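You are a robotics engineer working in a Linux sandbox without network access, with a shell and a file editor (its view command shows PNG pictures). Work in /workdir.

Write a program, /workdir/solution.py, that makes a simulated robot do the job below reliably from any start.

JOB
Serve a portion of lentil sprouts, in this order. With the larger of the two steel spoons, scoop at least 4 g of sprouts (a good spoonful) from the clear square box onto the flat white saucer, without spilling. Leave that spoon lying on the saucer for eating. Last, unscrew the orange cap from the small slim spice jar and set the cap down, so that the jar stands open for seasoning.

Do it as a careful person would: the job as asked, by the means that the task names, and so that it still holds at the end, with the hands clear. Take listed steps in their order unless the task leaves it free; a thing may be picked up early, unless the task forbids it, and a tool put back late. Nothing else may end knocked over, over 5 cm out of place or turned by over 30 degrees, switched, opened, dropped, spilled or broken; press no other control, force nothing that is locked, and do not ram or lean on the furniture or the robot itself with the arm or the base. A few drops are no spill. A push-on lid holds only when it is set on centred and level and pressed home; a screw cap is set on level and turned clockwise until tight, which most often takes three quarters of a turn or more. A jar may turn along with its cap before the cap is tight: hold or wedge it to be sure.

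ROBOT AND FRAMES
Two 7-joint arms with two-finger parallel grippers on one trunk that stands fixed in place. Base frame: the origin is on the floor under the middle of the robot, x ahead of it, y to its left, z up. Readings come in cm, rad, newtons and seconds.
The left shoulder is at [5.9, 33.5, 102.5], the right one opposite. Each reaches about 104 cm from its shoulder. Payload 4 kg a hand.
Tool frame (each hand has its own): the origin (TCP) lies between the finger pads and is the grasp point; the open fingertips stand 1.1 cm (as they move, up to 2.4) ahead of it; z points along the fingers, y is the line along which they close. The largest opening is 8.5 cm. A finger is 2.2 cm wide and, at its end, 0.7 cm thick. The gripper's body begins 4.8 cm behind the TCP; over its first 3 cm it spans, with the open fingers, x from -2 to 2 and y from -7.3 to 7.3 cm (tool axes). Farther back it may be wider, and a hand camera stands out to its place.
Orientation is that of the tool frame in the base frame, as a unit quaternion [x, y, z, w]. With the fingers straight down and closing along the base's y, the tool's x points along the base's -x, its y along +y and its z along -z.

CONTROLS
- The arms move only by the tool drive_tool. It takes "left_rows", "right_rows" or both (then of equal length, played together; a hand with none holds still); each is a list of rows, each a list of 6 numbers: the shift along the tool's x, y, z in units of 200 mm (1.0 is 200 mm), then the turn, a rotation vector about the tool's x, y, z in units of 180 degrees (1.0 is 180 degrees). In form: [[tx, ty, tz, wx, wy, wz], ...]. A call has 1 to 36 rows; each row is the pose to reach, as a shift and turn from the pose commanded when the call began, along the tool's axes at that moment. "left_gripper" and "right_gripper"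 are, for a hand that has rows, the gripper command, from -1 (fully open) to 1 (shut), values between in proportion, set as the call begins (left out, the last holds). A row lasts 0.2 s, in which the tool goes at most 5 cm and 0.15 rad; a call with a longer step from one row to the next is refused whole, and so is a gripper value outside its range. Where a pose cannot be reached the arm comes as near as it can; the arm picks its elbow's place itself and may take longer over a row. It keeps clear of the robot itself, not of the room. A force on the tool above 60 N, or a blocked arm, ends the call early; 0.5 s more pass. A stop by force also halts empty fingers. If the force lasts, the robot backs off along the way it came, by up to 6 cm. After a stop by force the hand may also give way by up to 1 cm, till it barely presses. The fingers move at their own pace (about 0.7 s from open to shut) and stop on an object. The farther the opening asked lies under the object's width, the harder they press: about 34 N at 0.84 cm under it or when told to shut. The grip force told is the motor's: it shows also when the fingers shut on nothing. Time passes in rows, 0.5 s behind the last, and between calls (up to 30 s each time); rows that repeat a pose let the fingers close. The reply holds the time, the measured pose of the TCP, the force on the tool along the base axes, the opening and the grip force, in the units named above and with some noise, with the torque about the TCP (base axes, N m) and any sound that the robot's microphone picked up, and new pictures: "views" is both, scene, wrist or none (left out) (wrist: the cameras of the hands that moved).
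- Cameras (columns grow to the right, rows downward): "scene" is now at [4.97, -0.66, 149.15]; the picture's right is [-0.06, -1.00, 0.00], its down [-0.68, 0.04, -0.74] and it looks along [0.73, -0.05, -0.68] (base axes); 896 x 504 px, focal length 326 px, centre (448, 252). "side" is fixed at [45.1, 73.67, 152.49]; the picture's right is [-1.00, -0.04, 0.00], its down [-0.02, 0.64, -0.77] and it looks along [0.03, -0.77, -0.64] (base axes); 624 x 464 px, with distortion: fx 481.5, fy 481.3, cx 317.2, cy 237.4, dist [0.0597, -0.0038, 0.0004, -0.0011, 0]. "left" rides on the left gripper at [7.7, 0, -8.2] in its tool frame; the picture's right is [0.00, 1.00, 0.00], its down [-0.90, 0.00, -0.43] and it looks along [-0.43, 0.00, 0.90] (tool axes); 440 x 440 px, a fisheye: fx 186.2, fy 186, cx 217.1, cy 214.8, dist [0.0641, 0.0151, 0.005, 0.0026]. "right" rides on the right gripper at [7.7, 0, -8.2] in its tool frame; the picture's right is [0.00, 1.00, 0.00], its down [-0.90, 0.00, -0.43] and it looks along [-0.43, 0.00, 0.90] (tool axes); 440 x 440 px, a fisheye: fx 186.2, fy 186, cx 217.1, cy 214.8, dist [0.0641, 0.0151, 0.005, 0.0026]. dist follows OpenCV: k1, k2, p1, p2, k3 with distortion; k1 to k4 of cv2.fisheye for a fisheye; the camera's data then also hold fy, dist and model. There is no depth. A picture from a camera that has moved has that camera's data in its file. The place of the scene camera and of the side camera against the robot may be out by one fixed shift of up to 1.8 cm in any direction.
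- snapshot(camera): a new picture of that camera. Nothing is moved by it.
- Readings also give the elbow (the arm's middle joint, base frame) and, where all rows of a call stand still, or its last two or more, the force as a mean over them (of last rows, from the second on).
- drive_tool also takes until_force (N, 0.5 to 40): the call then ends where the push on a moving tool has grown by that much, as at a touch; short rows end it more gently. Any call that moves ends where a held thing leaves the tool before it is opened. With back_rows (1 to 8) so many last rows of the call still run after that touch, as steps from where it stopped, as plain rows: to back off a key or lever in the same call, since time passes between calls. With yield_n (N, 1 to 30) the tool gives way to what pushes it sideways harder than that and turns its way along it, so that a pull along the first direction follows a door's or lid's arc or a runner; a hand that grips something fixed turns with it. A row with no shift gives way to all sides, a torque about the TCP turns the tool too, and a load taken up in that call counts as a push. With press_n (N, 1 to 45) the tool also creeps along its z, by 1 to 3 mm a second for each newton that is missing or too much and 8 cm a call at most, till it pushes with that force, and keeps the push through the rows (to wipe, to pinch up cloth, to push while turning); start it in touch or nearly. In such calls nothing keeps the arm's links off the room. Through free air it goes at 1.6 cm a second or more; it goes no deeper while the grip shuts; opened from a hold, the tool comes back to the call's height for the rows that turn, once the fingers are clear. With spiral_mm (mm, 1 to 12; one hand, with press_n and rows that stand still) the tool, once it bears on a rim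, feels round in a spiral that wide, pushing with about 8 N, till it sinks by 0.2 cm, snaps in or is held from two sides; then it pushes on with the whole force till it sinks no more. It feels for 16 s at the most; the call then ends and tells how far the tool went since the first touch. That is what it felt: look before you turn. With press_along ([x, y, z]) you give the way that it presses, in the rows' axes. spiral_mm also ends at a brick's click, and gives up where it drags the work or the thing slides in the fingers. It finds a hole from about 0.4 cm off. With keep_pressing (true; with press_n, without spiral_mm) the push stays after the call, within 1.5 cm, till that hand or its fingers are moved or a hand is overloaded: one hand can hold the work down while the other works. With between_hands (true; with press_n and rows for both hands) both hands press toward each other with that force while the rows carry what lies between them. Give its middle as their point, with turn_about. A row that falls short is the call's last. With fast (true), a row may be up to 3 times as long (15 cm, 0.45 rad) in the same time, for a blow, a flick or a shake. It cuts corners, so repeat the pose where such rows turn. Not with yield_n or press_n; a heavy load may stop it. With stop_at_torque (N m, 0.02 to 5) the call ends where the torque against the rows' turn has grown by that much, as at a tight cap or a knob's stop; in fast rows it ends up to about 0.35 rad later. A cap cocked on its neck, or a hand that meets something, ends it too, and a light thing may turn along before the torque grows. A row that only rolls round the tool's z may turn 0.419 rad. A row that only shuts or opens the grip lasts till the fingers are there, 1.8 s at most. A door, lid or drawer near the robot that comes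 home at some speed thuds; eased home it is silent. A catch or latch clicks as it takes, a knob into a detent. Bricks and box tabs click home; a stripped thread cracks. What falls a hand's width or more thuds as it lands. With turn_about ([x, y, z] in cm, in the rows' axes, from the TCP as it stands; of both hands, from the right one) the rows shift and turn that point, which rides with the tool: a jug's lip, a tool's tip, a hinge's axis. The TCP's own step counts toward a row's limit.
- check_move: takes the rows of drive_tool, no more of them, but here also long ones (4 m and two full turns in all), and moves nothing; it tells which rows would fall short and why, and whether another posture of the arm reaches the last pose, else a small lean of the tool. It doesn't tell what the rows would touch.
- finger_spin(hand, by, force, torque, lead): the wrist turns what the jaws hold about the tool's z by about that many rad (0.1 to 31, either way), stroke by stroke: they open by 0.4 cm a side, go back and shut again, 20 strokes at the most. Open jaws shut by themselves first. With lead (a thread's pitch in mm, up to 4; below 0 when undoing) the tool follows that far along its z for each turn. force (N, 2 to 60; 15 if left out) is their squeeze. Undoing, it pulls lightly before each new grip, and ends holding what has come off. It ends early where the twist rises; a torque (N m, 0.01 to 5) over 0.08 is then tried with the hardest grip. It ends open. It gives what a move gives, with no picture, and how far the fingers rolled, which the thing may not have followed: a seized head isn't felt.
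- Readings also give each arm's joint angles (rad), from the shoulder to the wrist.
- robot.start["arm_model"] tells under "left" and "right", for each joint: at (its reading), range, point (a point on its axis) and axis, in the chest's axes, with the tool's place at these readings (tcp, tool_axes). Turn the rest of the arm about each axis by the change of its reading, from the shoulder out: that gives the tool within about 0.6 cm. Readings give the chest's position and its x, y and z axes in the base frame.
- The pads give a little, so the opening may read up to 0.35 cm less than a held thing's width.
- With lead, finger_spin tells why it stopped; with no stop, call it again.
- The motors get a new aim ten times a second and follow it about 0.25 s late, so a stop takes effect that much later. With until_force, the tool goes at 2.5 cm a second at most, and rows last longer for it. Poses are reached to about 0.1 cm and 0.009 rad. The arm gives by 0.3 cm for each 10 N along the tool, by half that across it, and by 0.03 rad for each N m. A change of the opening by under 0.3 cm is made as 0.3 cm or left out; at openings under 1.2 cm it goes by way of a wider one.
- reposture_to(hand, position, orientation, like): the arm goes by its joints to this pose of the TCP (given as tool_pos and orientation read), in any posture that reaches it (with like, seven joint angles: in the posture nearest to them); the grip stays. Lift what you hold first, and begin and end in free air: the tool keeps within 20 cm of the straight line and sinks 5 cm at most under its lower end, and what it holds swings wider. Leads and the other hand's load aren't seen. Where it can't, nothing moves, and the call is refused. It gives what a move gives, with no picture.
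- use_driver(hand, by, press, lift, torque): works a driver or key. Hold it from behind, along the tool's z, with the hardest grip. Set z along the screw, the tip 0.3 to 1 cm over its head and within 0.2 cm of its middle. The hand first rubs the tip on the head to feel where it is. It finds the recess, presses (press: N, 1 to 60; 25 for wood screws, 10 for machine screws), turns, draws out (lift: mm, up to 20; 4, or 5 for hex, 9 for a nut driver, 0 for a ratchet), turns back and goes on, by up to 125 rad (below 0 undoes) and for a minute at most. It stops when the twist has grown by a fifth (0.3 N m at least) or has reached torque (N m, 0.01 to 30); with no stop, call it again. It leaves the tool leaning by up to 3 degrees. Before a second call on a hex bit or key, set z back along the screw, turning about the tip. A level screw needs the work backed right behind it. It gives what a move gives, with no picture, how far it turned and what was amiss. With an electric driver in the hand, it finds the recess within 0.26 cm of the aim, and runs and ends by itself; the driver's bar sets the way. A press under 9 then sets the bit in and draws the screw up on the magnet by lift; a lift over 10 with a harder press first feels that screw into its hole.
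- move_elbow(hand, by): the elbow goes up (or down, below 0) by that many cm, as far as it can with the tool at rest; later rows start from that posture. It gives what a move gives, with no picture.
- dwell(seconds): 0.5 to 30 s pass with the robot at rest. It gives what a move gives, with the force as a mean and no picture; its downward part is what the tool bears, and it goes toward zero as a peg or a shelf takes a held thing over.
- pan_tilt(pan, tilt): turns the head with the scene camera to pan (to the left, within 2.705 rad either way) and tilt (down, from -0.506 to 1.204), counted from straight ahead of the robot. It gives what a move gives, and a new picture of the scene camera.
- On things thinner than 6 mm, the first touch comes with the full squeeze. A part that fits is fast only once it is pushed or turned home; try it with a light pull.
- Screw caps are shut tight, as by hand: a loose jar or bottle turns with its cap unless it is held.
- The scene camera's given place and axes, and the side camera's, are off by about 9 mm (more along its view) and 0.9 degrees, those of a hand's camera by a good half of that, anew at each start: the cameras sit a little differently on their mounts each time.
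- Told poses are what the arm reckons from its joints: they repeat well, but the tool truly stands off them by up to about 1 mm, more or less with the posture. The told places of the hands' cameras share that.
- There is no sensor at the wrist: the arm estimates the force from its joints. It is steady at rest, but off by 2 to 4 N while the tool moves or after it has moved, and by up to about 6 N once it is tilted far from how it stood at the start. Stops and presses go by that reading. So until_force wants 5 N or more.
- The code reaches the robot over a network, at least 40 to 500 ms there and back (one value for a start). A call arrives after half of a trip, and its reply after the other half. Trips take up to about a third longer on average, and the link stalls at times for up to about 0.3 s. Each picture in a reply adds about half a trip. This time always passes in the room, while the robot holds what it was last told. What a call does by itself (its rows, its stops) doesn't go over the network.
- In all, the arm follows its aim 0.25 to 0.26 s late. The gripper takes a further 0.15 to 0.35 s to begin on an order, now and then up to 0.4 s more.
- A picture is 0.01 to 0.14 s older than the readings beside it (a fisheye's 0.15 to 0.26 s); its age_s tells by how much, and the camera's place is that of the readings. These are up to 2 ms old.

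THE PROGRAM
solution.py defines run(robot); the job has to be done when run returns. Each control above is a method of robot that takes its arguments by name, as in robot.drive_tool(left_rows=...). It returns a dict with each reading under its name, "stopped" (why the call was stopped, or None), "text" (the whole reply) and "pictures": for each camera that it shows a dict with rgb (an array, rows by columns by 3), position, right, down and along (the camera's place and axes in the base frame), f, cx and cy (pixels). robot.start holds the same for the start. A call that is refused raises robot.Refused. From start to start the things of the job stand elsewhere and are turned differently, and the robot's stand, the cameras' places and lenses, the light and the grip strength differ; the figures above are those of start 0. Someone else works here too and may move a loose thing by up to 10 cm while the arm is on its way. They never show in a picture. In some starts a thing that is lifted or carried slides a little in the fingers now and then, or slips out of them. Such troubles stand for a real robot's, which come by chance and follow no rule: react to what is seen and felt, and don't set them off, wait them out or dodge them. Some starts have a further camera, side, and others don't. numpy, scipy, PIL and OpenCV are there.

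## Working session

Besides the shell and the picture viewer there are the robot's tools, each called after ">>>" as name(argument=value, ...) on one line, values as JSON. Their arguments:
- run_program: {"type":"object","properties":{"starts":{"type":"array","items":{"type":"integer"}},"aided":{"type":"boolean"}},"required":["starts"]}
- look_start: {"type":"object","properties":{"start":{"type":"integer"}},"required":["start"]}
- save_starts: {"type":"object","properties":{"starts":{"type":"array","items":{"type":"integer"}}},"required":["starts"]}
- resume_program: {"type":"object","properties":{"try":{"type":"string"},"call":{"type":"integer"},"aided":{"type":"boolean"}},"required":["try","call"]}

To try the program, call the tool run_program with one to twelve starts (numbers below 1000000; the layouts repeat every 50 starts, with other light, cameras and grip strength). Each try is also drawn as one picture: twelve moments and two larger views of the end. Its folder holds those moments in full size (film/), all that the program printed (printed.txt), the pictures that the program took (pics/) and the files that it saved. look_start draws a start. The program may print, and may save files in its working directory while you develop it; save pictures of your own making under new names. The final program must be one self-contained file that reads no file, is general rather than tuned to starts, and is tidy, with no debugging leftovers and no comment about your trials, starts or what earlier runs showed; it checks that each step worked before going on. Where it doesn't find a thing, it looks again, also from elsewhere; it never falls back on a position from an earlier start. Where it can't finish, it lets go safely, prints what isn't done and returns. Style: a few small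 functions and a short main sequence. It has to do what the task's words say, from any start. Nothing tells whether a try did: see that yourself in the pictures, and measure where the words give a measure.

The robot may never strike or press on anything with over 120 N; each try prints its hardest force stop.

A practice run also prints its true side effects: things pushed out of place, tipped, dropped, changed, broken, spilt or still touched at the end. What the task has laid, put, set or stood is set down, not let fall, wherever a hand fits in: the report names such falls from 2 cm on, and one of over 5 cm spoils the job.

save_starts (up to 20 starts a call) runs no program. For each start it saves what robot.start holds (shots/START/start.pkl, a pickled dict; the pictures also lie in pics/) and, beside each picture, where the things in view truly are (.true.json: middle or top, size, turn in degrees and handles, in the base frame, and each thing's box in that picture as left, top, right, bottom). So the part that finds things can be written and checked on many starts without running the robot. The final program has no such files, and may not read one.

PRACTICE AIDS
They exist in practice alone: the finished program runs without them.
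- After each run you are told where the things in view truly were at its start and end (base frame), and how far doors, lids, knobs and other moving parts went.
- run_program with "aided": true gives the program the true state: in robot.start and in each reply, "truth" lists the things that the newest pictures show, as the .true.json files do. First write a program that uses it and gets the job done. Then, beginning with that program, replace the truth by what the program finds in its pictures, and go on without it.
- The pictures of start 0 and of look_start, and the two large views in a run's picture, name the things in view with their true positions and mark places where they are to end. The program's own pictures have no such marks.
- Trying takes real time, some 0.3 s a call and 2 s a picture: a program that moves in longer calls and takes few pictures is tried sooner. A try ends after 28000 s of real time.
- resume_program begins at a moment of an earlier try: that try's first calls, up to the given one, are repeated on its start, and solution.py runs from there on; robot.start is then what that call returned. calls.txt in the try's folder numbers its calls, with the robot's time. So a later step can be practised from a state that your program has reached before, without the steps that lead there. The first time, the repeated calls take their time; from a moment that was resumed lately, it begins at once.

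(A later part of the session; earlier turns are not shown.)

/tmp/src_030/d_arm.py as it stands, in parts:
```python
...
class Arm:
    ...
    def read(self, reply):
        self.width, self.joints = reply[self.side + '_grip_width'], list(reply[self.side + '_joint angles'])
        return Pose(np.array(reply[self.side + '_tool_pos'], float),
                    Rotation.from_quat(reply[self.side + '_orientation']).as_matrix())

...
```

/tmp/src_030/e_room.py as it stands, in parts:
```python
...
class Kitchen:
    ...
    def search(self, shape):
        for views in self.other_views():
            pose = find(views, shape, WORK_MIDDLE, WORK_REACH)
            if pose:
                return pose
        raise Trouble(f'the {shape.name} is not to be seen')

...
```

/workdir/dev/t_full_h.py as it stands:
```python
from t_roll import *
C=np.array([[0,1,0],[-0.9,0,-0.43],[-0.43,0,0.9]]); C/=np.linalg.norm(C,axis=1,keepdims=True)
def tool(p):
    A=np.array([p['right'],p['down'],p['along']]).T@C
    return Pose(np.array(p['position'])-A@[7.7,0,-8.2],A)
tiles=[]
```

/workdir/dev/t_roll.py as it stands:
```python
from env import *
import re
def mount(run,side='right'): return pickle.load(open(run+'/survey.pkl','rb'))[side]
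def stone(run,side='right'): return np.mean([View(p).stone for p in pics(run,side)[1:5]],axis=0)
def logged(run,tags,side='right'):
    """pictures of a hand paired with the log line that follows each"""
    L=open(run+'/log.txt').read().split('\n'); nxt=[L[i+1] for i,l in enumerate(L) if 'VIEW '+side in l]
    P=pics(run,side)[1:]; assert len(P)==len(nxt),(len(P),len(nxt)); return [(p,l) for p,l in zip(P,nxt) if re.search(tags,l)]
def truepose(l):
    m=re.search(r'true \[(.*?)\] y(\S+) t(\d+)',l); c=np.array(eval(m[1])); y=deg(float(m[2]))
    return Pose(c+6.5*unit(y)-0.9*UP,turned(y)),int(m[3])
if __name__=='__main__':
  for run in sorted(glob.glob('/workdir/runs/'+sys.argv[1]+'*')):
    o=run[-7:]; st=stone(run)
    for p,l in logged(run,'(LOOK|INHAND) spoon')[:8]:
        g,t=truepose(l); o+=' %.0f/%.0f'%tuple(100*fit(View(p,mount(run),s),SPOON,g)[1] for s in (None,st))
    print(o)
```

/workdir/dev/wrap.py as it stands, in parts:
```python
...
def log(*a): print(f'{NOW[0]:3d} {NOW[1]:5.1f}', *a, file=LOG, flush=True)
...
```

View /workdir/runs/030_start173/film.png

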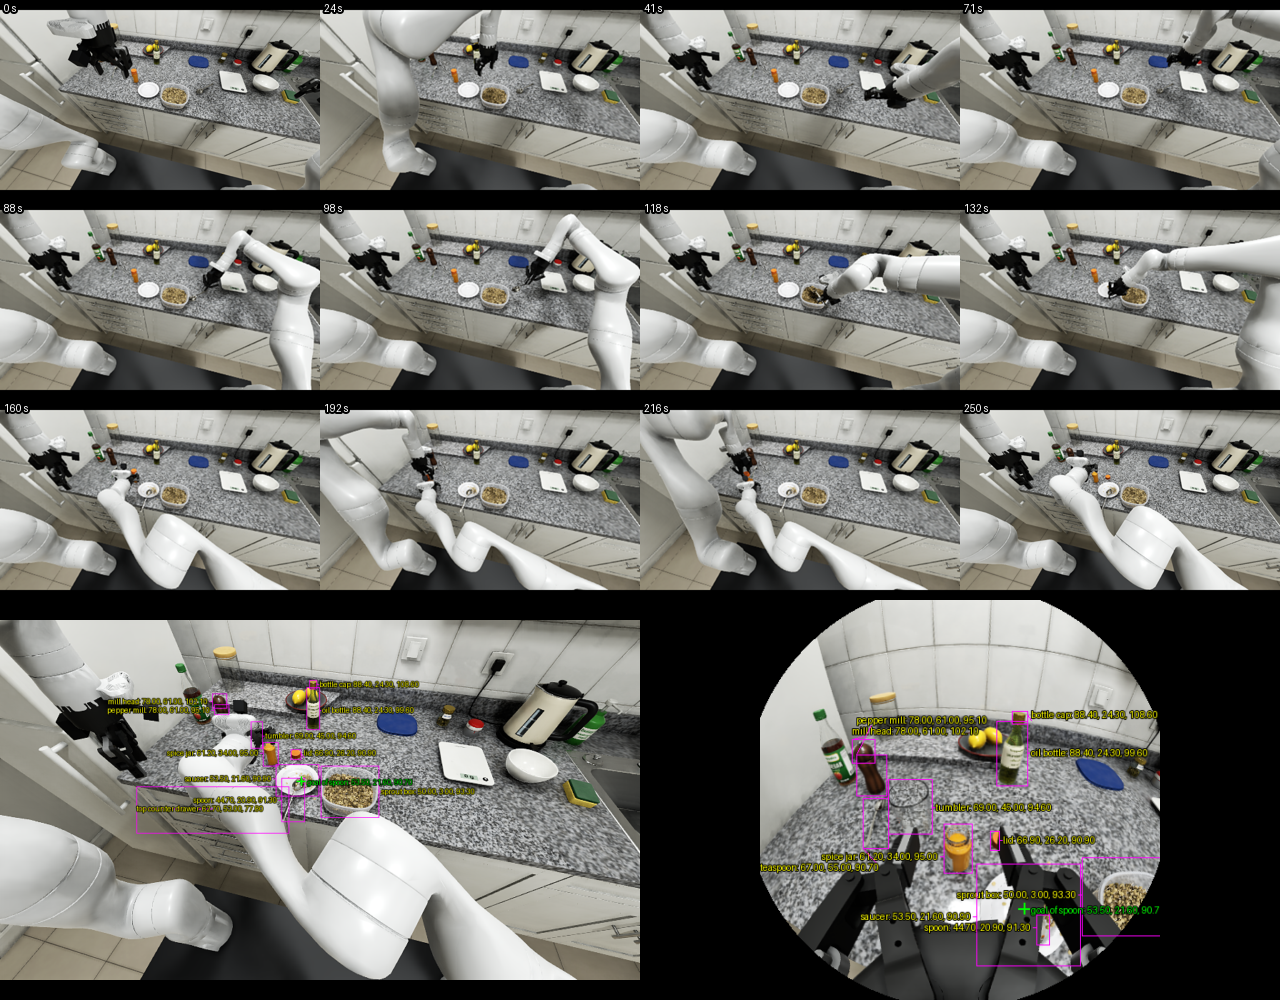

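```bash
cd /workdir; grep -v "VIEW" runs/030_start173/log.txt | sed -n 18,110p | cut -c1-220
```

```text
 27  51.2 PLAN spoon [-8.5   0.    2.38] [ 0. -0. -1.] (array([ 70., -16.,  90.]), 15)
 28  76.4   go r 22 [ 66.99 -19.79 101.33] w 2.85 F [ 1.  0. -1.] Tz -0.01 q [0.67 1.7  1.94] el 128  
 29  76.4 LOOK spoon off 0.4 true [65.4, -18.0, 90.9] y138.0 t0 err [ 0.07 -0.14  0.  ] 1deg r0.92 n1 
 30  78.4   go r 5 [ 66.95 -19.41  94.91] w 2.85 F [ 0. -0. -0.] Tz -0.02 q [0.7  1.54 1.87] el 126  
 31  78.4 LOOK spoon off inf true [57.4, -13.3, 90.9] y138.0 t0 err [ 8.07 -4.84  0.  ] 1deg r0.35 n7 
 32  81.0   go r 4 [ 66.88 -19.43 101.37] w 2.85 F [0. 1. 1.] Tz -0.06 q [0.68 1.71 1.93] el 128  
 33  81.0 LOOK spoon off 9.4 true [57.4, -13.3, 90.9] y138.0 t0 err [-0.06 -0.07  0.  ] -0deg r0.98 n7 
 33  81.0 PLAN spoon [-10.97   0.     2.63] [ 0.48 -0.   -0.88] None
 34  84.0   go r 5 [ 60.61 -16.36 101.67] w 2.85 F [2. 1. 0.] Tz 0.21 q [0.4  1.97 1.93] el 123  
 35  84.0 LOOK spoon off 0.2 true [57.4, -13.3, 90.9] y138.0 t0 err [-0.14  0.03  0.  ] 1deg r0.78 n1 
 36  86.0   go r 5 [ 60.57 -16.2   95.1 ] w 2.85 F [1. 1. 1.] Tz 0.23 q [0.4  1.8  1.94] el 121  
 37  86.0 LOOK spoon off 0.2 true [57.4, -13.3, 90.9] y138.0 t0 err [-0.21  0.14  0.  ] 0deg r0.89 n1 
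 38  87.5   go r 3 [ 60.45 -16.14  95.16] w 0.0 F [ 1. -0.  1.] Tz 0.11 q [0.43 1.79 1.92] el 121  
 39  89.8   go r 8 [ 60.47 -16.08  93.34] w 0.0 F [0. 0. 3.] Tz 0.09 q [0.43 1.74 1.92] el 120  
 39  89.8 PRESSED
 40  90.9   go r 2 [ 60.45 -16.1   94.57] w 0.0 F [ 0. -0. -2.] Tz -0.08 q [0.42 1.77 1.92] el 121  
 41  92.8   go r 3 [ 60.46 -16.11  94.64] w 2.82 F [-1.  1. -2.] Tz -0.04 q [0.42 1.77 1.92] el 121  
 42  94.2   go r 4 [ 60.46 -16.12  92.65] w 2.82 F [-0. -1. -0.] Tz 0.08 q [0.43 1.73 1.92] el 120  
 43  96.3   go r 3 [ 60.46 -16.11  92.67] w 1.02 F [ 0. -0.  0.] Tz 0.04 q [0.43 1.73 1.92] el 120  
 44  98.2   go r 6 [ 60.44 -16.1  101.69] w 1.02 F [1. 3. 0.] Tz 0.12 q [0.4  1.96 1.92] el 123  
 44  98.2 PLAN sprout box 39 lean -13
 45 102.6   go r 18 [ 42.53  -3.35 104.5 ] w 1.02 F [ 1.  0. -2.] Tz 0.03 q [ 0.23  0.94 -0.19] el 143  
 46 102.6 LOOK sprout box off 0.4 true [50.0, 3.0, 93.3] y-90.0 t0 err [-0.2  0.   0. ] r0.88 n1 | held [ 2.8  -0.06  3.67] t12
 47 104.7   go r 5 [ 42.5   -2.94 107.5 ] w 1.02 F [0. 0. 0.] Tz -0.16 q [ 0.18  1.81 -0.14] el 137  
 48 104.7 LOOK sprout box off 0.4 true [50.0, 3.0, 93.3] y-90.0 t0 err [-0.41 -0.33  0.  ] r0.91 n1 | held [2.78 0.03 3.71] t44
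 49 106.2   go r 3 [ 42.3   -3.34 103.77] w 1.02 F [ 0. -0. -1.] Tz -0.11 q [ 0.18  1.69 -0.14] el 137  
 50 106.2 LOOK sprout box off 0.4 true [50.0, 3.0, 93.3] y-90.0 t0 err [-0.41  0.1   0.  ] r1.00 n1 | held [2.74 0.08 3.72] t44
 51 108.4   go r 6 [ 43.98  -1.56 101.32] w 1.02 F [0. 1. 1.] Tz -0.16 q [ 0.19  1.6  -0.15] el 136  
 52 110.3   go r 6 [45.37 -0.36 98.93] w 1.02 F [-1. -1. -1.] Tz -0.05 q [ 0.2   1.3  -0.16] el 138  
 53 112.1   go r 6 [44.53 -0.95 99.19] w 1.02 F [-1. -0. -2.] Tz -0.07 q [ 0.2   0.9  -0.17] el 142  
 54 114.0   go r 6 [ 43.1   -2.25 100.29] w 1.02 F [ 0. -1. -1.] Tz 0.19 q [ 0.11  0.54 -0.1 ] el 144  
 55 115.9   go r 6 [ 43.5   -2.46 100.72] w 1.02 F [-1.  0.  0.] Tz 0.01 q [-0.14  0.62  0.14] el 144  
 56 117.7   go r 6 [ 43.08  -1.94 100.7 ] w 1.02 F [ 0. -1. -1.] Tz 0.01 q [ 0.32  0.64 -0.3 ] el 144  
 57 119.6   go r 6 [ 42.86  -1.93 100.93] w 1.02 F [-1. -1.  0.] Tz 0.01 q [ 0.49  0.54 -0.48] el 144  
 58 121.5   go r 6 [ 42.82  -2.39 101.2 ] w 1.02 F [ 1. -2.  0.] Tz 0.28 q [ 0.21  0.26 -0.2 ] el 144  
 59 121.5 FULL True 7
 59 121.5 PLAN saucer 19 lean 35
 60 125.1   go r 12 [ 43.38  18.18 101.25] w 1.02 F [-1. -2. -0.] Tz 0.19 q [ 0.7   0.74 -1.26] el 139  
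 61 125.1 LOOK saucer off 0.2 true [53.6, 21.6, 90.9] y90.0 t0 err [-0.21 -0.05  0.  ] r0.61 n1 | held [ 2.74 -0.01  3.71] t7
 62 126.8   go r 4 [43.36 18.08 96.96] w 1.02 F [ 1. -0. -1.] Tz 0.18 q [ 0.65  0.71 -1.23] el 138  
 63 126.8 LOOK saucer off 0.0 true [53.6, 21.6, 90.9] y90.0 t0 err [-0.25 -0.05  0.  ] r0.68 n1 | held [2.79 0.04 3.78] t3
 64 126.8 SEEN full_spoon w 1.02 dip 1 pitch -5 true [47.6, 19.5, 95.4] y19.0 t3 err [-0.4  -0.1   0.04] 0deg
 64 126.8 PLAN saucer 19 lean 36
 65 131.9   go r 18 [44.69 16.64 98.99] w 1.02 F [ 2. -1. -1.] Tz 0.27 q [-0.18  0.61 -0.61] el 137  
 66 137.3   go r 24 [ 45.13  17.11 101.81] w 0.99 F [-0.  0. -1.] Tz 0.19 q [-0.52  0.42 -0.52] el 132  
 67 141.8   go r 19 [43.65 23.03 99.68] w 0.99 F [-0. -1.  0.] Tz -0.01 q [ 0.4   1.06 -0.94] el 135  
 68 141.8 GRAMS sprouts area 12.3 [47.0, 24.1, 97.2] 19.0
 69 143.4   go r 3 [ 43.62  22.98 104.03] w 0.99 F [-1.  1. -0.] Tz -0.17 q [ 0.38  1.18 -0.89] el 135  
 69 143.4 PLAN saucer 19 lean 26
 70 145.0   go r 4 [ 44.57  21.27 100.32] w 0.99 F [-1. -1. -0.] Tz 0.06 q [ 0.41  1.03 -0.93] el 136  
 71 145.0 LOOK saucer off 0.0 true [53.6, 21.6, 90.9] y90.0 t0 err [-0.29 -0.03  0.  ] r0.68 n1 | held [2.14 0.03 3.63] t8
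 72 146.6   go r 3 [44.61 21.27 98.27] w 0.99 F [-0. -2. -0.] Tz 0.05 q [ 0.41  0.98 -0.95] el 135  
 73 146.6 LOOK saucer off 0.1 true [53.6, 21.6, 90.9] y90.0 t0 err [-0.25 -0.14  0.  ] r0.68 n1 | held [2.17 0.06 3.64] t8
 74 146.6 SEEN empty_spoon w 0.99 dip 5 pitch 7 true [48.0, 22.4, 95.9] y19.0 t8 err [-0.16  0.01  0.03] 0deg
 74 146.6 PLAN saucer 19 lean 31
 75 148.8   go r 4 [44.42 21.12 95.79] w 0.99 F [ 1. -1.  1.] Tz 0.26 q [ 0.5   0.81 -1.07] el 136  
 76 151.1   go r 8 [44.46 21.12 93.9 ] w 0.99 F [ 1. -1. -1.] Tz 0.31 q [ 0.52  0.76 -1.11] el 135  
 77 151.1 PRE [48.0, 22.3, 91.8] 19.0 3
 78 153.1   go r 3 [44.46 21.12 93.9 ] w 2.37 F [ 1. -1. -1.] Tz 0.3 q [ 0.52  0.76 -1.11] el 135  
 79 153.1 POST [44.3, 20.9, 91.3] 26.0 10
 80 155.2   go r 6 [44.5  21.11 97.96] w 2.37 F [ 1. -0.  0.] Tz -0.1 q [ 0.49  0.86 -1.05] el 136  
 81 156.5   go r 3 [ 44.43  21.15 103.93] w 2.37 F [ 1. -0. -1.] Tz 0.04 q [ 0.46  1.01 -0.97] el 137  
 82 156.5 GRAMS steel area 5.6 [44.7, 20.9, 91.3] -4.0
 83 157.8   go r 2 [ 44.42  21.16 106.05] w 2.37 F [ 0. -1. -1.] Tz 0.15 q [ 0.45  1.06 -0.94] el 138  
 83 157.8 PLAN jar 11 room 0.4
 84 160.3   go r 8 [ 52.85  32.43 103.09] w 6.08 F [ 1. -3. -1.] Tz 0.56 q [ 1.08  0.78 -1.83] el 125  
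 85 160.3 LOOK spice jar off 0.2 true [61.0, 34.0, 99.4] y127.0 t0 err [-0.36 -0.13  0.  ] r0.72 n1 
 86 162.2   go r 5 [56.16 33.05 97.02] w 6.08 F [ 1. -3.  1.] Tz 0.51 q [ 1.09  0.71 -1.91] el 121  
 87 162.2 LOOK spice jar off 0.1 true [61.0, 34.0, 99.4] y127.0 t0 err [-0.49 -0.17  0.  ] r0.81 n1 
 88 164.0   go r 4 [59.65 33.71 94.31] w 6.08 F [-1. -2. -0.] Tz 0.16 q [ 1.08  0.69 -1.89] el 118  
 89 164.0 LOOK spice jar off 0.1 true [61.0, 34.0, 99.4] y127.0 t0 err [-0.37 -0.15  0.  ] r0.89 n1 
 90 166.2   go r 3 [59.63 33.69 94.38] w 4.29 F [-1. -2.  0.] Tz 0.19 q [ 1.08  0.69 -1.89] el 118  
 90 166.2 PLAN cap [66.63 25.85 92.3 ] 60 work [50.63 47.85] 31 h 11 mid [56.08 40.22]
 91 168.6   go r 6 [ 59.63  33.71 105.35] w 4.29 F [ 1. -1. -0.] Tz 0.22 q [ 1.    0.78 -1.63] el 124  
 92 171.9   go r 13 [ 49.82  47.38 105.44] w 4.29 F [ 1. -2. -3.] Tz 0.42 q [ 1.01  0.61 -1.48] el 122  
 93 173.8   go r 6 [49.68 47.39 97.38] w 4.29 F [ 1. -2. -2.] Tz 0.59 q [ 1.08  0.52 -1.72] el 118  
 94 176.8   go r 12 [49.69 47.39 94.38] w 4.29 F [ 2. -3.  1.] Tz 0.74 q [ 1.13  0.51 -1.81] el 116 stopped in row 12 (right hand): the force on the tool changed by as much as was asked; the commanded pose now lies on th
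 95 176.8 INHAND spice jar true [80.0, 74.0, 112.7] y-80.0 t0 err [-29.31 -26.11 -13.4 ] r0.83 shift [ 0.19  0.03 -0.18]
 96 180.1   go l 12 [ 50.6   47.86 103.77] w 6.05 F [-2.  0. -1.] Tz -0.19 q [-0.17  1.37  0.64] el 141  
 97 181.6   go l 4 [ 50.61  47.91 100.61] w 6.05 F [-0.  0. -1.] Tz -0.11 q [-0.18  1.28  0.65] el 141  
 98 184.0   go l 3 [ 50.62  48.05 100.72] w 3.84 F [ 1.  3. -0.] Tz -0.16 q [-0.18  1.28  0.65] el 141  
 99 187.6   go l 15 [ 50.7   47.85 100.8 ] w 3.84 F [ 4. -1.  2.] Tz -0.08 q [-0.35  1.32 -0.59] el 140  
100 190.2   go l 3 [ 50.77  47.8  100.79] w 5.38 F [ 0. -0. -1.] Tz -0.03 q [-0.35  1.33 -0.59] el 140  
101 192.0   go l 5 [ 50.61  47.96 100.69] w 5.38 F [-1. -0. -0.] Tz -0.15 q [0.11 1.28 0.39] el 141  
102 194.2   go l 3 [ 50.61  48.08 100.73] w 3.87 F [ 1.  2. -1.] Tz -0.17 q [0.11 1.27 0.39] el 141  
103 196.3   go l 7 [ 50.66  47.89 100.84] w 3.87 F [1. 1. 2.] Tz -0.27 q [-0.26  1.31 -0.68] el 140  
104 198.0   go l 3 [ 50.58  47.96 100.72] w 5.38 F [ 0.  1. -1.] Tz -0.26 q [-0.26  1.3  -0.68] el 140  
105 199.9   go l 5 [ 50.6   47.92 100.79] w 5.38 F [-1. -0. -0.] Tz -0.28 q [0.2  1.29 0.31] el 140  
106 202.1   go l 3 [ 50.64  48.07 100.88] w 3.87 F [0. 2. 2.] Tz -0.28 q [0.2  1.29 0.31] el 140  
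107 204.2   go l 7 [ 50.73  47.89 100.99] w 3.87 F [ 4. -1.  2.] Tz -0.23 q [-0.25  1.31 -0.69] el 140  
108 206.1   go l 3 [ 50.58  47.95 100.86] w 5.38 F [ 1. -1. -1.] Tz -0.23 q [-0.25  1.3  -0.69] el 140  
109 208.0   go l 5 [ 50.59  47.94 100.83] w 5.38 F [-1.  1.  0.] Tz -0.1 q [0.21 1.29 0.29] el 140  
110 209.8   go l 3 [ 50.62  48.03 100.89] w 3.9 F [-0.  3. -0.] Tz -0.13 q [0.22 1.29 0.29] el 140  
```

```bash
cd /workdir && cat dev/t_seq.py; ls runs/030_start173/pics | tail -30; grep -h -E "PRE |POST |GRAMS steel" runs/030_*/log.txt runs/029_*/log.txt | cut -c1-100 | paste - - - 
```

```text
from t_roll import *
# t_seq.py RUN t0 t1 [cols] : the right hand's pictures in a time span
run='/workdir/runs/'+sys.argv[1]; tiles=[]; cols=int(sys.argv[4]) if len(sys.argv)>4 else 4
for p,l in logged(run,'.'):
    if float(sys.argv[2])<=float(l.split()[1])<=float(sys.argv[3]):
        im=np.ascontiguousarray(p['rgb'][0:340,40:400]).astype(np.uint8); cv2.putText(im,' '.join(l.split()[1:3]),(5,335),0,.5,(255,255,0),1); tiles.append(im)
tiles=tiles[:12]
while len(tiles)%cols: tiles.append(tiles[0]*0)
cv2.imwrite('/tmp/a.png',np.vstack([np.hstack(tiles[i:i+cols]) for i in range(0,len(tiles),cols)])[...,::-1])
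084_right.json
084_right.png
085_right.json
085_right.png
092_right.json
092_right.png
096_right.json
096_right.png
098_right.json
098_right.png
099_right.json
099_right.png
104_right.json
104_right.png
106_right.json
106_right.png
109_right.json
109_right.png
114_right.json
114_right.png
116_right.json
116_right.png
118_right.json
118_right.png
127_right.json
127_right.png
156_left.json
156_left.png
167_right.json
167_right.png
 71 150.2 PRE [41.8, 16.7, 91.9] 20.0 4	 73 152.7 POST [41.5, 16.4, 91.8] 17.0 5	 76 156.5 GRAMS steel area 12.1 [41.5, 16.4, 91.8] 17.0
 71 142.4 PRE [46.3, 20.9, 91.9] 20.0 5	 73 144.5 POST [46.3, 20.9, 91.8] 20.0 5	 76 148.1 GRAMS steel area 13.2 [46.3, 20.9, 91.8] 20.0
116 252.6 PRE [51.1, 17.3, 91.9] 15.0 6	118 254.9 POST [50.7, 17.2, 91.8] 13.0 5	121 258.6 GRAMS steel area 6.7 [50.7, 17.2, 91.8] 13.0
 77 151.1 PRE [48.0, 22.3, 91.8] 19.0 3	 79 153.1 POST [44.3, 20.9, 91.3] 26.0 10	 82 156.5 GRAMS steel area 5.6 [44.7, 20.9, 91.3] -4.0
 71 138.8 PRE [42.8, 18.7, 91.9] 21.0 3	 73 140.7 POST [42.4, 18.4, 91.8] 19.0 5	 76 144.0 GRAMS steel area 11.2 [42.4, 18.4, 91.8] 19.0
 96 199.6 PRE [46.1, 31.2, 92.0] 25.0 4	 98 201.9 POST [46.0, 31.0, 91.8] 21.0 3	101 205.9 GRAMS steel area 11.3 [46.0, 31.0, 91.8] 21.0
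 71 147.1 PRE [41.6, 16.6, 91.8] 20.0 4	 73 149.3 POST [41.5, 16.5, 91.8] 19.0 5	 76 152.9 GRAMS steel area 8.6 [41.5, 16.5, 91.8] 19.0
 97 190.8 PRE [41.9, 19.9, 91.9] 22.0 2	 99 192.7 POST [41.9, 19.9, 91.8] 22.0 4	102 196.0 GRAMS steel area 12.0 [41.9, 19.9, 91.8] 22.0
 71 137.3 PRE [46.3, 20.8, 93.0] 19.0 12	 73 139.3 POST [45.9, 20.7, 91.7] 17.0 4	 76 143.1 GRAMS steel area 7.4 [45.9, 20.7, 91.7] 17.0
 71 134.1 PRE [51.1, 17.3, 91.9] 15.0 6	 73 135.9 POST [51.0, 17.1, 91.8] 16.0 4	 76 138.9 GRAMS steel area 9.4 [51.0, 17.1, 91.8] 16.0
 90 166.4 PRE [48.0, 21.6, 91.9] 19.0 5	 92 168.1 POST [47.9, 21.6, 91.8] 18.0 7	 95 171.0 GRAMS steel area 8.3 [47.9, 21.6, 91.8] 18.0
 72 131.1 PRE [42.3, 18.4, 92.1] 20.0 1	 74 132.9 POST [41.2, 18.1, 91.7] 15.0 4	 77 135.9 GRAMS steel area 11.3 [41.2, 18.1, 91.7] 15.0
 71 132.9 PRE [40.6, 18.2, 91.9] 22.0 4	 73 134.6 POST [40.5, 18.1, 91.8] 21.0 5	 76 137.6 GRAMS steel area 10.2 [40.5, 18.1, 91.8] 21.0
 72 137.4 PRE [48.7, 19.3, 91.8] 17.0 4	 74 139.2 POST [48.6, 19.3, 91.8] 17.0 4	 77 142.4 GRAMS steel area 10.9 [48.6, 19.3, 91.8] 17.0
 71 152.5 PRE [40.5, 19.1, 91.8] 23.0 4	 73 154.7 POST [41.7, 18.8, 91.9] 10.0 17	 76 158.6 GRAMS steel area 9.4 [41.7, 18.8, 91.9] 10.0
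 71 131.7 PRE [46.1, 20.8, 91.9] 19.0 1	 73 133.5 POST [45.7, 20.8, 91.7] 20.0 4	 76 136.6 GRAMS steel area 14.4 [45.7, 20.8, 91.7] 20.0
 76 166.1 PRE [41.6, 13.4, 91.9] 18.0 3	 78 168.4 POST [41.6, 13.4, 91.8] 18.0 5	 81 172.4 GRAMS steel area 10.7 [41.6, 13.4, 91.8] 18.0
153 279.3 PRE [42.0, 20.0, 91.9] 22.0 3	155 281.0 POST [42.0, 19.9, 91.8] 18.0 15	158 284.1 GRAMS steel area 10.4 [42.0, 19.9, 91.8] 18.0
 88 187.8 PRE [42.7, 31.0, 91.9] 26.0 4	 90 190.1 POST [42.5, 30.8, 91.8] 26.0 5	 93 194.0 GRAMS steel area 10.5 [42.5, 30.8, 91.8] 26.0
135 255.4 PRE [48.0, 21.7, 91.9] 19.0 2	137 257.1 POST [47.9, 21.6, 91.8] 18.0 9	140 260.1 GRAMS steel area 11.3 [47.9, 21.6, 91.8] 18.0
 79 142.6 PRE [48.4, 26.8, 91.9] 21.0 4	 81 144.3 POST [48.2, 26.5, 91.8] 20.0 5	 84 147.5 GRAMS steel area 10.2 [48.2, 26.5, 91.8] 20.0
 76 139.2 PRE [47.4, 28.8, 91.9] 22.0 5	 78 140.8 POST [47.3, 28.6, 91.8] 22.0 6	 81 143.9 GRAMS steel area 7.2 [47.3, 28.6, 91.8] 22.0
 87 164.6 PRE [40.5, 16.3, 91.9] 21.0 2	 89 166.5 POST [40.5, 16.2, 91.8] 20.0 18	 92 169.7 GRAMS steel area 12.1 [40.5, 16.2, 91.8] 20.0
238 557.4 PRE [43.1, 25.2, 91.5] 23.0 3	240 559.6 POST [43.6, 25.4, 91.7] 12.0 5	243 563.4 GRAMS steel area 9.2 [43.6, 25.4, 91.7] 12.0
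```

```bash
cd /workdir && python3 dev/t_seq.py 030_start173 146 157 2; ls -la /tmp/a.png
```

```text
-rw-r--r-- 1 agent agent 1251723 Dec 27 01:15 /tmp/a.png
```

View /tmp/a.png

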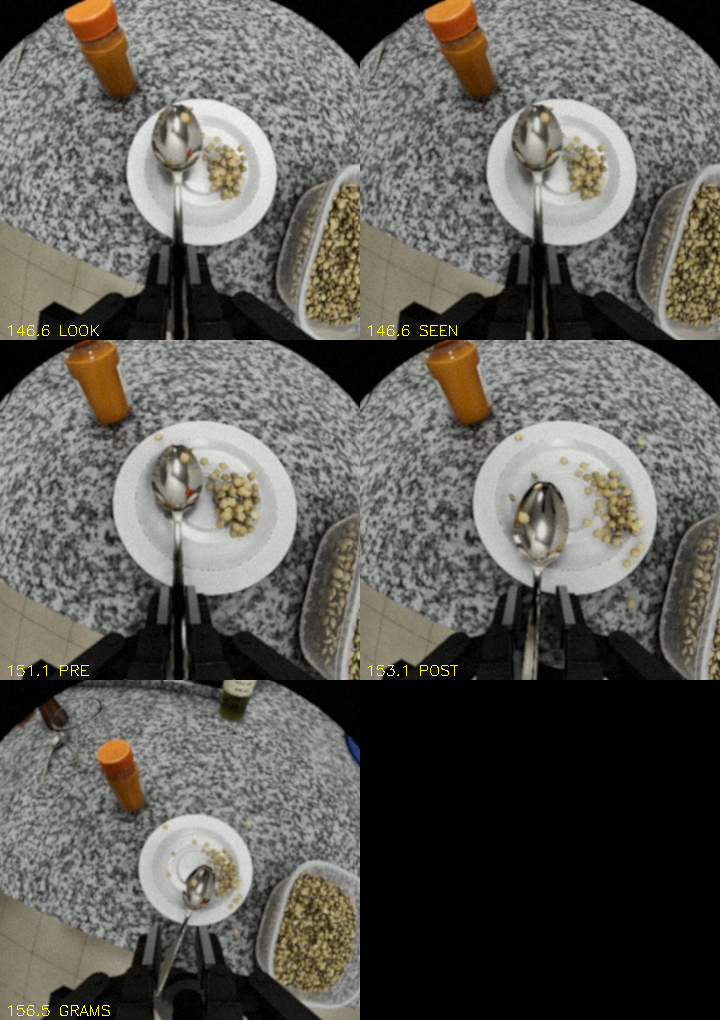

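```bash
cd /workdir && cat > dev/t_rel.py <<'EOF'
import glob,re,ast,numpy as np,sys
rows=[]
for f in sorted(glob.glob('/workdir/runs/*/log.txt')):
    L=open(f).read().splitlines()
    for i,l in enumerate(L):
        m=re.search(r'PRE (\[.*\]) (\S+) (\S+)',l)
        if not m: continue
        post=next((x for x in L[i:i+6] if 'POST' in x),None)
        if not post: continue
        n=re.search(r'POST (\[.*\]) (\S+) (\S+)',post)
        a,b=np.array(ast.literal_eval(m[1])),np.array(ast.literal_eval(n[1]))
        seen=[x for x in L[:i] if 'SEEN' in x]
        go=[x for x in L[:i] if ' go r' in x][-1]
        plan=[x for x in L[:i] if 'PLAN saucer' in x][-1]
        sa=[x for x in L[:i] if 'LOOK saucer' in x and 'true' in x]
        if not sa: continue
        s=np.array(ast.literal_eval(re.search(r'true (\[.*?\])',sa[-1])[1]))
        tcp=np.array([float(v) for v in re.search(r'\[(.*?)\]',go)[1].split()])
        w=float(re.search(r'w (\S+)',go)[1]); F=re.search(r'F (\[.*?\])',go)[1]
        h=np.radians(float(m[2])); u=np.array([np.cos(h),np.sin(h),0]); v=np.array([-np.sin(h),np.cos(h),0])
        print(f.split('/')[3],f'z{a[2]:.1f} t{m[3]:>2} -> d{np.linalg.norm((b-a)[:2]):.1f} dy{float(n[2])-float(m[2]):+4.0f} t{n[3]:>2} | w{w:.2f} lean{plan.split()[-1]} bowl a{(a-s)@u+6.5:+.1f} l{(a-s)@v:+.1f} tcp a{(tcp-s)@u:.1f} z{tcp[2]-90:.2f} end {np.linalg.norm((b-s)[:2]):.1f}',F,'STOP'*('stopped' in go))
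EOF
python3 dev/t_rel.py | tail -100
```

```text
022_start14 z92.7 t 7 -> d4.9 dy -12 t 3 | w1.01 lean21 bowl a+2.8 l+2.0 tcp a-6.8 z4.95 end 8.8 [ 0. -0.  2.] 
022_start15 z92.9 t13 -> d0.4 dy  -3 t 5 | w0.92 lean21 bowl a+1.6 l+1.7 tcp a-7.2 z4.94 end 4.9 [-0.  1.  1.] 
022_start17 z92.3 t 6 -> d0.1 dy  -2 t 4 | w0.80 lean21 bowl a+0.8 l+2.0 tcp a-6.8 z4.91 end 6.1 [ 2. -3.  0.] 
022_start18 z92.1 t 7 -> d0.1 dy  +1 t 4 | w0.85 lean21 bowl a+2.4 l+1.8 tcp a-5.5 z4.68 end 4.6 [ 0.  0. -1.] 
022_start19 z92.6 t 7 -> d0.9 dy  -3 t11 | w1.00 lean21 bowl a+2.9 l+2.0 tcp a-7.0 z4.80 end 4.8 [ 0. -0.  2.] 
022_start20 z92.5 t 8 -> d1.2 dy  +7 t 8 | w0.92 lean21 bowl a+2.4 l+2.0 tcp a-6.6 z4.84 end 5.8 [-0. -2.  1.] 
022_start21 z92.6 t 7 -> d1.1 dy  -2 t 6 | w1.01 lean21 bowl a+2.9 l+2.0 tcp a-6.8 z4.85 end 5.0 [-0.  0.  2.] 
022_start22 z92.4 t 5 -> d0.0 dy  -1 t 2 | w0.87 lean21 bowl a+3.1 l+1.9 tcp a-5.2 z4.78 end 3.9 [-1. -0.  3.] 
022_start24 z92.3 t 6 -> d0.1 dy  +0 t 4 | w0.89 lean21 bowl a+2.9 l+1.8 tcp a-5.4 z4.71 end 4.1 [-1. -1.  0.] 
022_start26 z92.8 t 7 -> d0.9 dy  -3 t 6 | w0.99 lean21 bowl a+2.9 l+2.0 tcp a-6.9 z4.95 end 4.7 [-2. -0.  2.] 
024_start34 z91.9 t 6 -> d0.2 dy  +3 t 5 | w1.07 lean24 bowl a+1.7 l+1.8 tcp a-9.2 z4.05 end 5.3 [0. 0. 1.] 
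024_start63 z91.8 t 5 -> d0.1 dy  +0 t 5 | w0.96 lean24 bowl a+0.7 l+1.7 tcp a-8.9 z4.00 end 6.1 [3. 0. 3.] 
024_start77 z91.8 t 6 -> d0.0 dy  +0 t 5 | w1.02 lean24 bowl a+1.6 l+1.8 tcp a-9.0 z4.10 end 5.2 [ 2. -1. -1.] 
024_start79 z91.9 t 6 -> d0.1 dy  +0 t 6 | w1.08 lean24 bowl a+2.1 l+1.7 tcp a-9.0 z4.16 end 4.8 [1. 0. 0.] 
024_start81 z91.8 t 7 -> d0.0 dy  +0 t 4 | w1.04 lean24 bowl a+1.2 l+1.5 tcp a-9.3 z4.02 end 5.5 [2. 0. 2.] 
024_start82 z91.9 t 6 -> d0.0 dy  +0 t 5 | w1.09 lean24 bowl a+1.8 l+1.8 tcp a-9.2 z3.72 end 5.0 [-1.  1.  1.] 
024_start85 z92.0 t 6 -> d0.5 dy  +2 t 5 | w1.08 lean24 bowl a+1.8 l+1.8 tcp a-9.2 z4.02 end 5.5 [-1.  0. -2.] 
025_start50 z91.5 t 3 -> d0.5 dy  +7 t 4 | w0.84 lean24 bowl a-0.0 l+1.6 tcp a-8.0 z4.05 end 6.7 [-1. -0.  3.] 
025_start68 z91.9 t 7 -> d0.0 dy  +0 t 5 | w1.05 lean24 bowl a+1.4 l+2.0 tcp a-8.9 z4.16 end 5.4 [-0. -0.  2.] 
026_start100 z92.0 t 5 -> d0.1 dy  +1 t 6 | w1.07 lean26 bowl a+1.7 l+1.9 tcp a-9.4 z4.06 end 5.2 [-1.  0.  1.] 
026_start102 z92.0 t 2 -> d0.0 dy  +0 t 5 | w1.09 lean24 bowl a+1.6 l+2.2 tcp a-9.7 z3.81 end 5.4 [-0.  1. -1.] 
027_start150 z92.0 t 3 -> d0.0 dy  -1 t 5 | w1.01 lean37 bowl a+1.3 l+1.8 tcp a-9.0 z4.01 end 5.5 [-0. -3. -3.] 
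028_start103 z92.0 t 3 -> d0.0 dy  +1 t 6 | w1.09 lean27 bowl a+1.3 l+1.8 tcp a-9.6 z3.93 end 5.5 [ 1.  0. -1.] 
028_start113 z91.8 t 5 -> d0.1 dy  +0 t 5 | w1.09 lean19 bowl a+1.6 l+2.0 tcp a-9.3 z3.96 end 5.3 [2. 2. 2.] 
028_start115 z92.1 t 1 -> d0.0 dy  +0 t 5 | w1.09 lean28 bowl a+1.4 l+1.9 tcp a-9.6 z3.90 end 5.4 [-1.  2. -1.] 
028_start117 z91.9 t 4 -> d0.0 dy  +0 t 5 | w1.08 lean26 bowl a+1.4 l+2.0 tcp a-9.6 z3.89 end 5.4 [ 0. -2. -0.] 
028_start123 z91.9 t 4 -> d0.1 dy  +1 t 5 | w1.05 lean31 bowl a+1.8 l+1.9 tcp a-8.9 z4.04 end 5.1 [ 0. -1.  0.] 
028_start125 z91.8 t 4 -> d0.0 dy  +0 t 5 | w1.08 lean23 bowl a+1.7 l+1.7 tcp a-9.3 z3.93 end 5.1 [-1. -1.  2.] 
028_start128 z91.8 t 5 -> d0.2 dy  +5 t 6 | w0.96 lean37 bowl a+1.4 l+1.8 tcp a-8.5 z4.10 end 5.2 [ 1. -1.  2.] 
028_start130 z91.8 t 6 -> d0.0 dy  +1 t 5 | w1.04 lean31 bowl a+1.0 l+2.0 tcp a-9.6 z4.03 end 5.8 [-0. -3. -0.] 
028_start134 z92.0 t 5 -> d0.4 dy  +6 t 4 | w1.01 lean42 bowl a+1.2 l+1.8 tcp a-9.4 z3.91 end 5.8 [-1.  0.  1.] 
028_start137 z91.8 t 5 -> d0.1 dy  -1 t 5 | w1.00 lean35 bowl a+1.6 l+2.1 tcp a-8.8 z4.01 end 5.3 [-0.  1.  2.] 
028_start138 z91.8 t 4 -> d0.0 dy  +0 t 5 | w1.08 lean25 bowl a+1.5 l+2.1 tcp a-9.5 z3.88 end 5.4 [1. 2. 2.] 
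029_start101 z91.9 t 4 -> d0.1 dy  -1 t 5 | w1.05 lean36 bowl a+1.7 l+2.6 tcp a-9.1 z3.88 end 5.5 [-3.  0. -1.] 
029_start105 z91.8 t 4 -> d0.1 dy  +0 t 4 | w1.00 lean35 bowl a+1.7 l+2.7 tcp a-8.6 z3.90 end 5.6 [-0.  0.  1.] 
029_start109 z91.8 t 4 -> d1.2 dy -13 t17 | w1.04 lean43 bowl a+1.6 l+2.5 tcp a-9.3 z3.83 end 4.3 [ 1. -0.  2.] 
029_start111 z91.9 t 1 -> d0.4 dy  +1 t 4 | w1.09 lean31 bowl a+1.4 l+2.6 tcp a-9.6 z3.73 end 6.2 [-1. -1.  0.] 
029_start153 z91.9 t 3 -> d0.0 dy  +0 t 5 | w1.09 lean23 bowl a+1.6 l+2.5 tcp a-9.3 z3.84 end 5.5 [-0. -0. -0.] 
029_start160 z91.9 t 3 -> d0.1 dy  -4 t15 | w1.08 lean26 bowl a+1.6 l+2.5 tcp a-9.3 z3.81 end 5.5 [0. 0. 2.] 
029_start163 z91.9 t 4 -> d0.3 dy  +0 t 5 | w1.08 lean24 bowl a+2.1 l+2.5 tcp a-8.9 z4.01 end 5.2 [-2. -1.  2.] 
029_start175 z91.9 t 2 -> d0.1 dy  -1 t 9 | w1.07 lean32 bowl a+1.8 l+2.7 tcp a-9.2 z3.80 end 5.5 [2. 1. 1.] 
029_start178 z91.9 t 4 -> d0.4 dy  -1 t 5 | w1.03 lean34 bowl a+2.1 l+2.7 tcp a-8.8 z3.92 end 5.3 [ 3. -0.  4.] 
029_start180 z91.9 t 5 -> d0.2 dy  +0 t 6 | w1.07 lean25 bowl a+2.0 l+2.5 tcp a-8.9 z3.97 end 5.2 [-1. -1.  2.] 
029_start183 z91.9 t 2 -> d0.1 dy  -1 t18 | w1.08 lean27 bowl a+1.7 l+2.7 tcp a-9.3 z3.84 end 5.5 [-0.  1.  0.] 
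029_start184 z91.5 t 3 -> d0.5 dy -11 t 5 | w0.81 lean42 bowl a-0.3 l+2.4 tcp a-8.7 z4.03 end 6.7 [2. 0. 0.] 
030_start154 z91.9 t 4 -> d0.4 dy  -3 t 5 | w1.07 lean26 bowl a+2.0 l+2.7 tcp a-9.0 z3.95 end 5.4 [ 0. -1.  3.] 
030_start161 z91.9 t 5 -> d0.0 dy  +0 t 5 | w0.99 lean44 bowl a+1.6 l+2.7 tcp a-8.8 z3.88 end 5.6 [0. 3. 3.] 
030_start172 z91.9 t 6 -> d0.4 dy  -2 t 5 | w1.04 lean41 bowl a+2.1 l+2.6 tcp a-9.1 z3.95 end 5.5 [1. 0. 3.] 
030_start173 z91.8 t 3 -> d4.0 dy  +7 t10 | w0.99 lean31 bowl a+1.4 l+2.5 tcp a-8.8 z3.90 end 9.3 [ 1. -1. -1.] 
030_start177 z91.9 t 3 -> d0.5 dy  -2 t 5 | w1.06 lean26 bowl a+2.2 l+2.6 tcp a-8.8 z4.00 end 5.4 [-2.  1.  3.] 
030_start200 z92.0 t 4 -> d0.2 dy  -4 t 3 | w1.08 lean28 bowl a+1.6 l+2.4 tcp a-9.4 z3.91 end 5.6 [-1.  0.  2.] 
030_start204 z91.8 t 4 -> d0.1 dy  -1 t 5 | w1.08 lean25 bowl a+1.8 l+2.7 tcp a-9.1 z3.92 end 5.5 [ 0. -0.  3.] 
030_start210 z91.9 t 2 -> d0.0 dy  +0 t 4 | w1.09 lean27 bowl a+1.5 l+2.5 tcp a-9.4 z3.76 end 5.6 [1. 1. 3.] 
030_start211 z93.0 t12 -> d0.4 dy  -2 t 4 | w1.08 lean41 bowl a+1.6 l+2.5 tcp a-9.8 z3.79 end 5.9 [-1. -1.  2.] 
030_start222 z91.9 t 6 -> d0.2 dy  +1 t 4 | w1.05 lean34 bowl a+2.1 l+2.6 tcp a-8.8 z4.03 end 5.1 [0. 1. 2.] 
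030_start225 z91.9 t 5 -> d0.1 dy  -1 t 7 | w0.99 lean41 bowl a+1.8 l+2.6 tcp a-8.6 z3.94 end 5.5 [-2. -2.  0.] 
030_start227 z92.1 t 1 -> d1.1 dy  -5 t 4 | w1.09 lean29 bowl a+1.5 l+2.4 tcp a-9.5 z3.87 end 6.6 [2. 1. 1.] 
```

```bash
cd /workdir && cat dev/t_heap2.py; python3 dev/t_heap2.py 030_; grep -h "GRAMS sprouts" runs/030_*/log.txt runs/029_*/log.txt | awk '{printf "%s ", $6}'
```

```text
from t_roll import *
from t_full_h import tool
# heap after every pour, and the saucer after the lay, from above (up = heading)
tiles=[]
for pat in sys.argv[1:]:
  for run in sorted(glob.glob('/workdir/runs/'+pat+'*')):
    try: st=stone(run); L=logged(run,'GRAMS|LOOK saucer')
    except Exception as e: continue
    o=run[-12:]
    for i,(p,l) in enumerate(L):
        if 'LOOK' in l: c=np.array(eval(re.search(r'true \[(.*?)\]',l)[1])); continue
        v=View(p,mount(run),st); h=tool(p).heading
        G=grid((0,0),(9,9),.1,.9)[::-1,::-1]; P=(G@turned(h).T)+[c[0],c[1],0]
        im=np.nan_to_num(v.sample(v.rgb,P)).astype(np.uint8).copy(); w=(v.sample(v.warm,P)>.27)&(np.linalg.norm((P-c)[...,:2],axis=2)<7)
        if 'sprouts' in l:
            q=G[w][:,:2]; o+=' | A%.1f m%s x%s y%s'%(w.sum()*.01,q.mean(0).round(1),np.percentile(q[:,0],[1,99]).round(1),np.percentile(q[:,1],[1,99]).round(1))
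        cv2.putText(im,'%s %s %.1f'%(run[-3:],l.split()[3][:3],w.sum()*.01),(3,175),0,.45,(255,0,0),1)
        tiles.append(im)
    print(o)
while len(tiles)%8: tiles.append(tiles[0]*0)
cv2.imwrite('/tmp/a.png',np.vstack([np.hstack(tiles[i:i+8]) for i in range(0,len(tiles),8)])[...,::-1])
030_start154 | A18.6 m[ 0.7 -1.6] x[-2.8  5. ] y[-4.4  6.1]
030_start161 | A13.8 m[ 0.2 -2.1] x[-2.9  3.1] y[-4.1  0.6]
030_start172 | A12.0 m[ 0.1 -2.2] x[-2.1  3. ] y[-4.   0.1]
030_start173 | A14.2 m[-0.1 -1.4] x[-3.   5.9] y[-4.   5.7]
030_start177 | A16.3 m[ 0.2 -1.9] x[-2.6  3.4] y[-4.5  0.1]
030_start200 | A7.9 m[-0.  -2.7] x[-2.2  2.1] y[-4.5 -1.1] | A12.7 m[ 0.3 -2.3] x[-2.1  2.6] y[-4.2  0. ]
030_start204 | A11.4 m[ 0.3 -2.1] x[-2.5  3.3] y[-4.   5.6]
030_start210 | A11.9 m[ 0.2 -2. ] x[-2.7  6.1] y[-4.6  6.6]
030_start211 | A18.8 m[1.7 0.3] x[-2.3  6.4] y[-4.   6.2]
030_start222 | A18.1 m[ 0.3 -1.9] x[-2.9  3.4] y[-4.4  5.6]
030_start225 | A15.1 m[ 0.  -2.1] x[-2.4  3. ] y[-4.1 -0.2]
030_start227 | A11.5 m[ 0.1 -2.4] x[-2.7  6.1] y[-4.3  5. ]
16.8 14.0 12.2 12.3 16.3 7.8 12.9 11.2 10.7 11.1 16.8 15.1 10.8 14.2 16.0 15.4 12.4 11.0 11.5 13.1 16.3 12.3 14.0 12.7 7.3 18.9 
```

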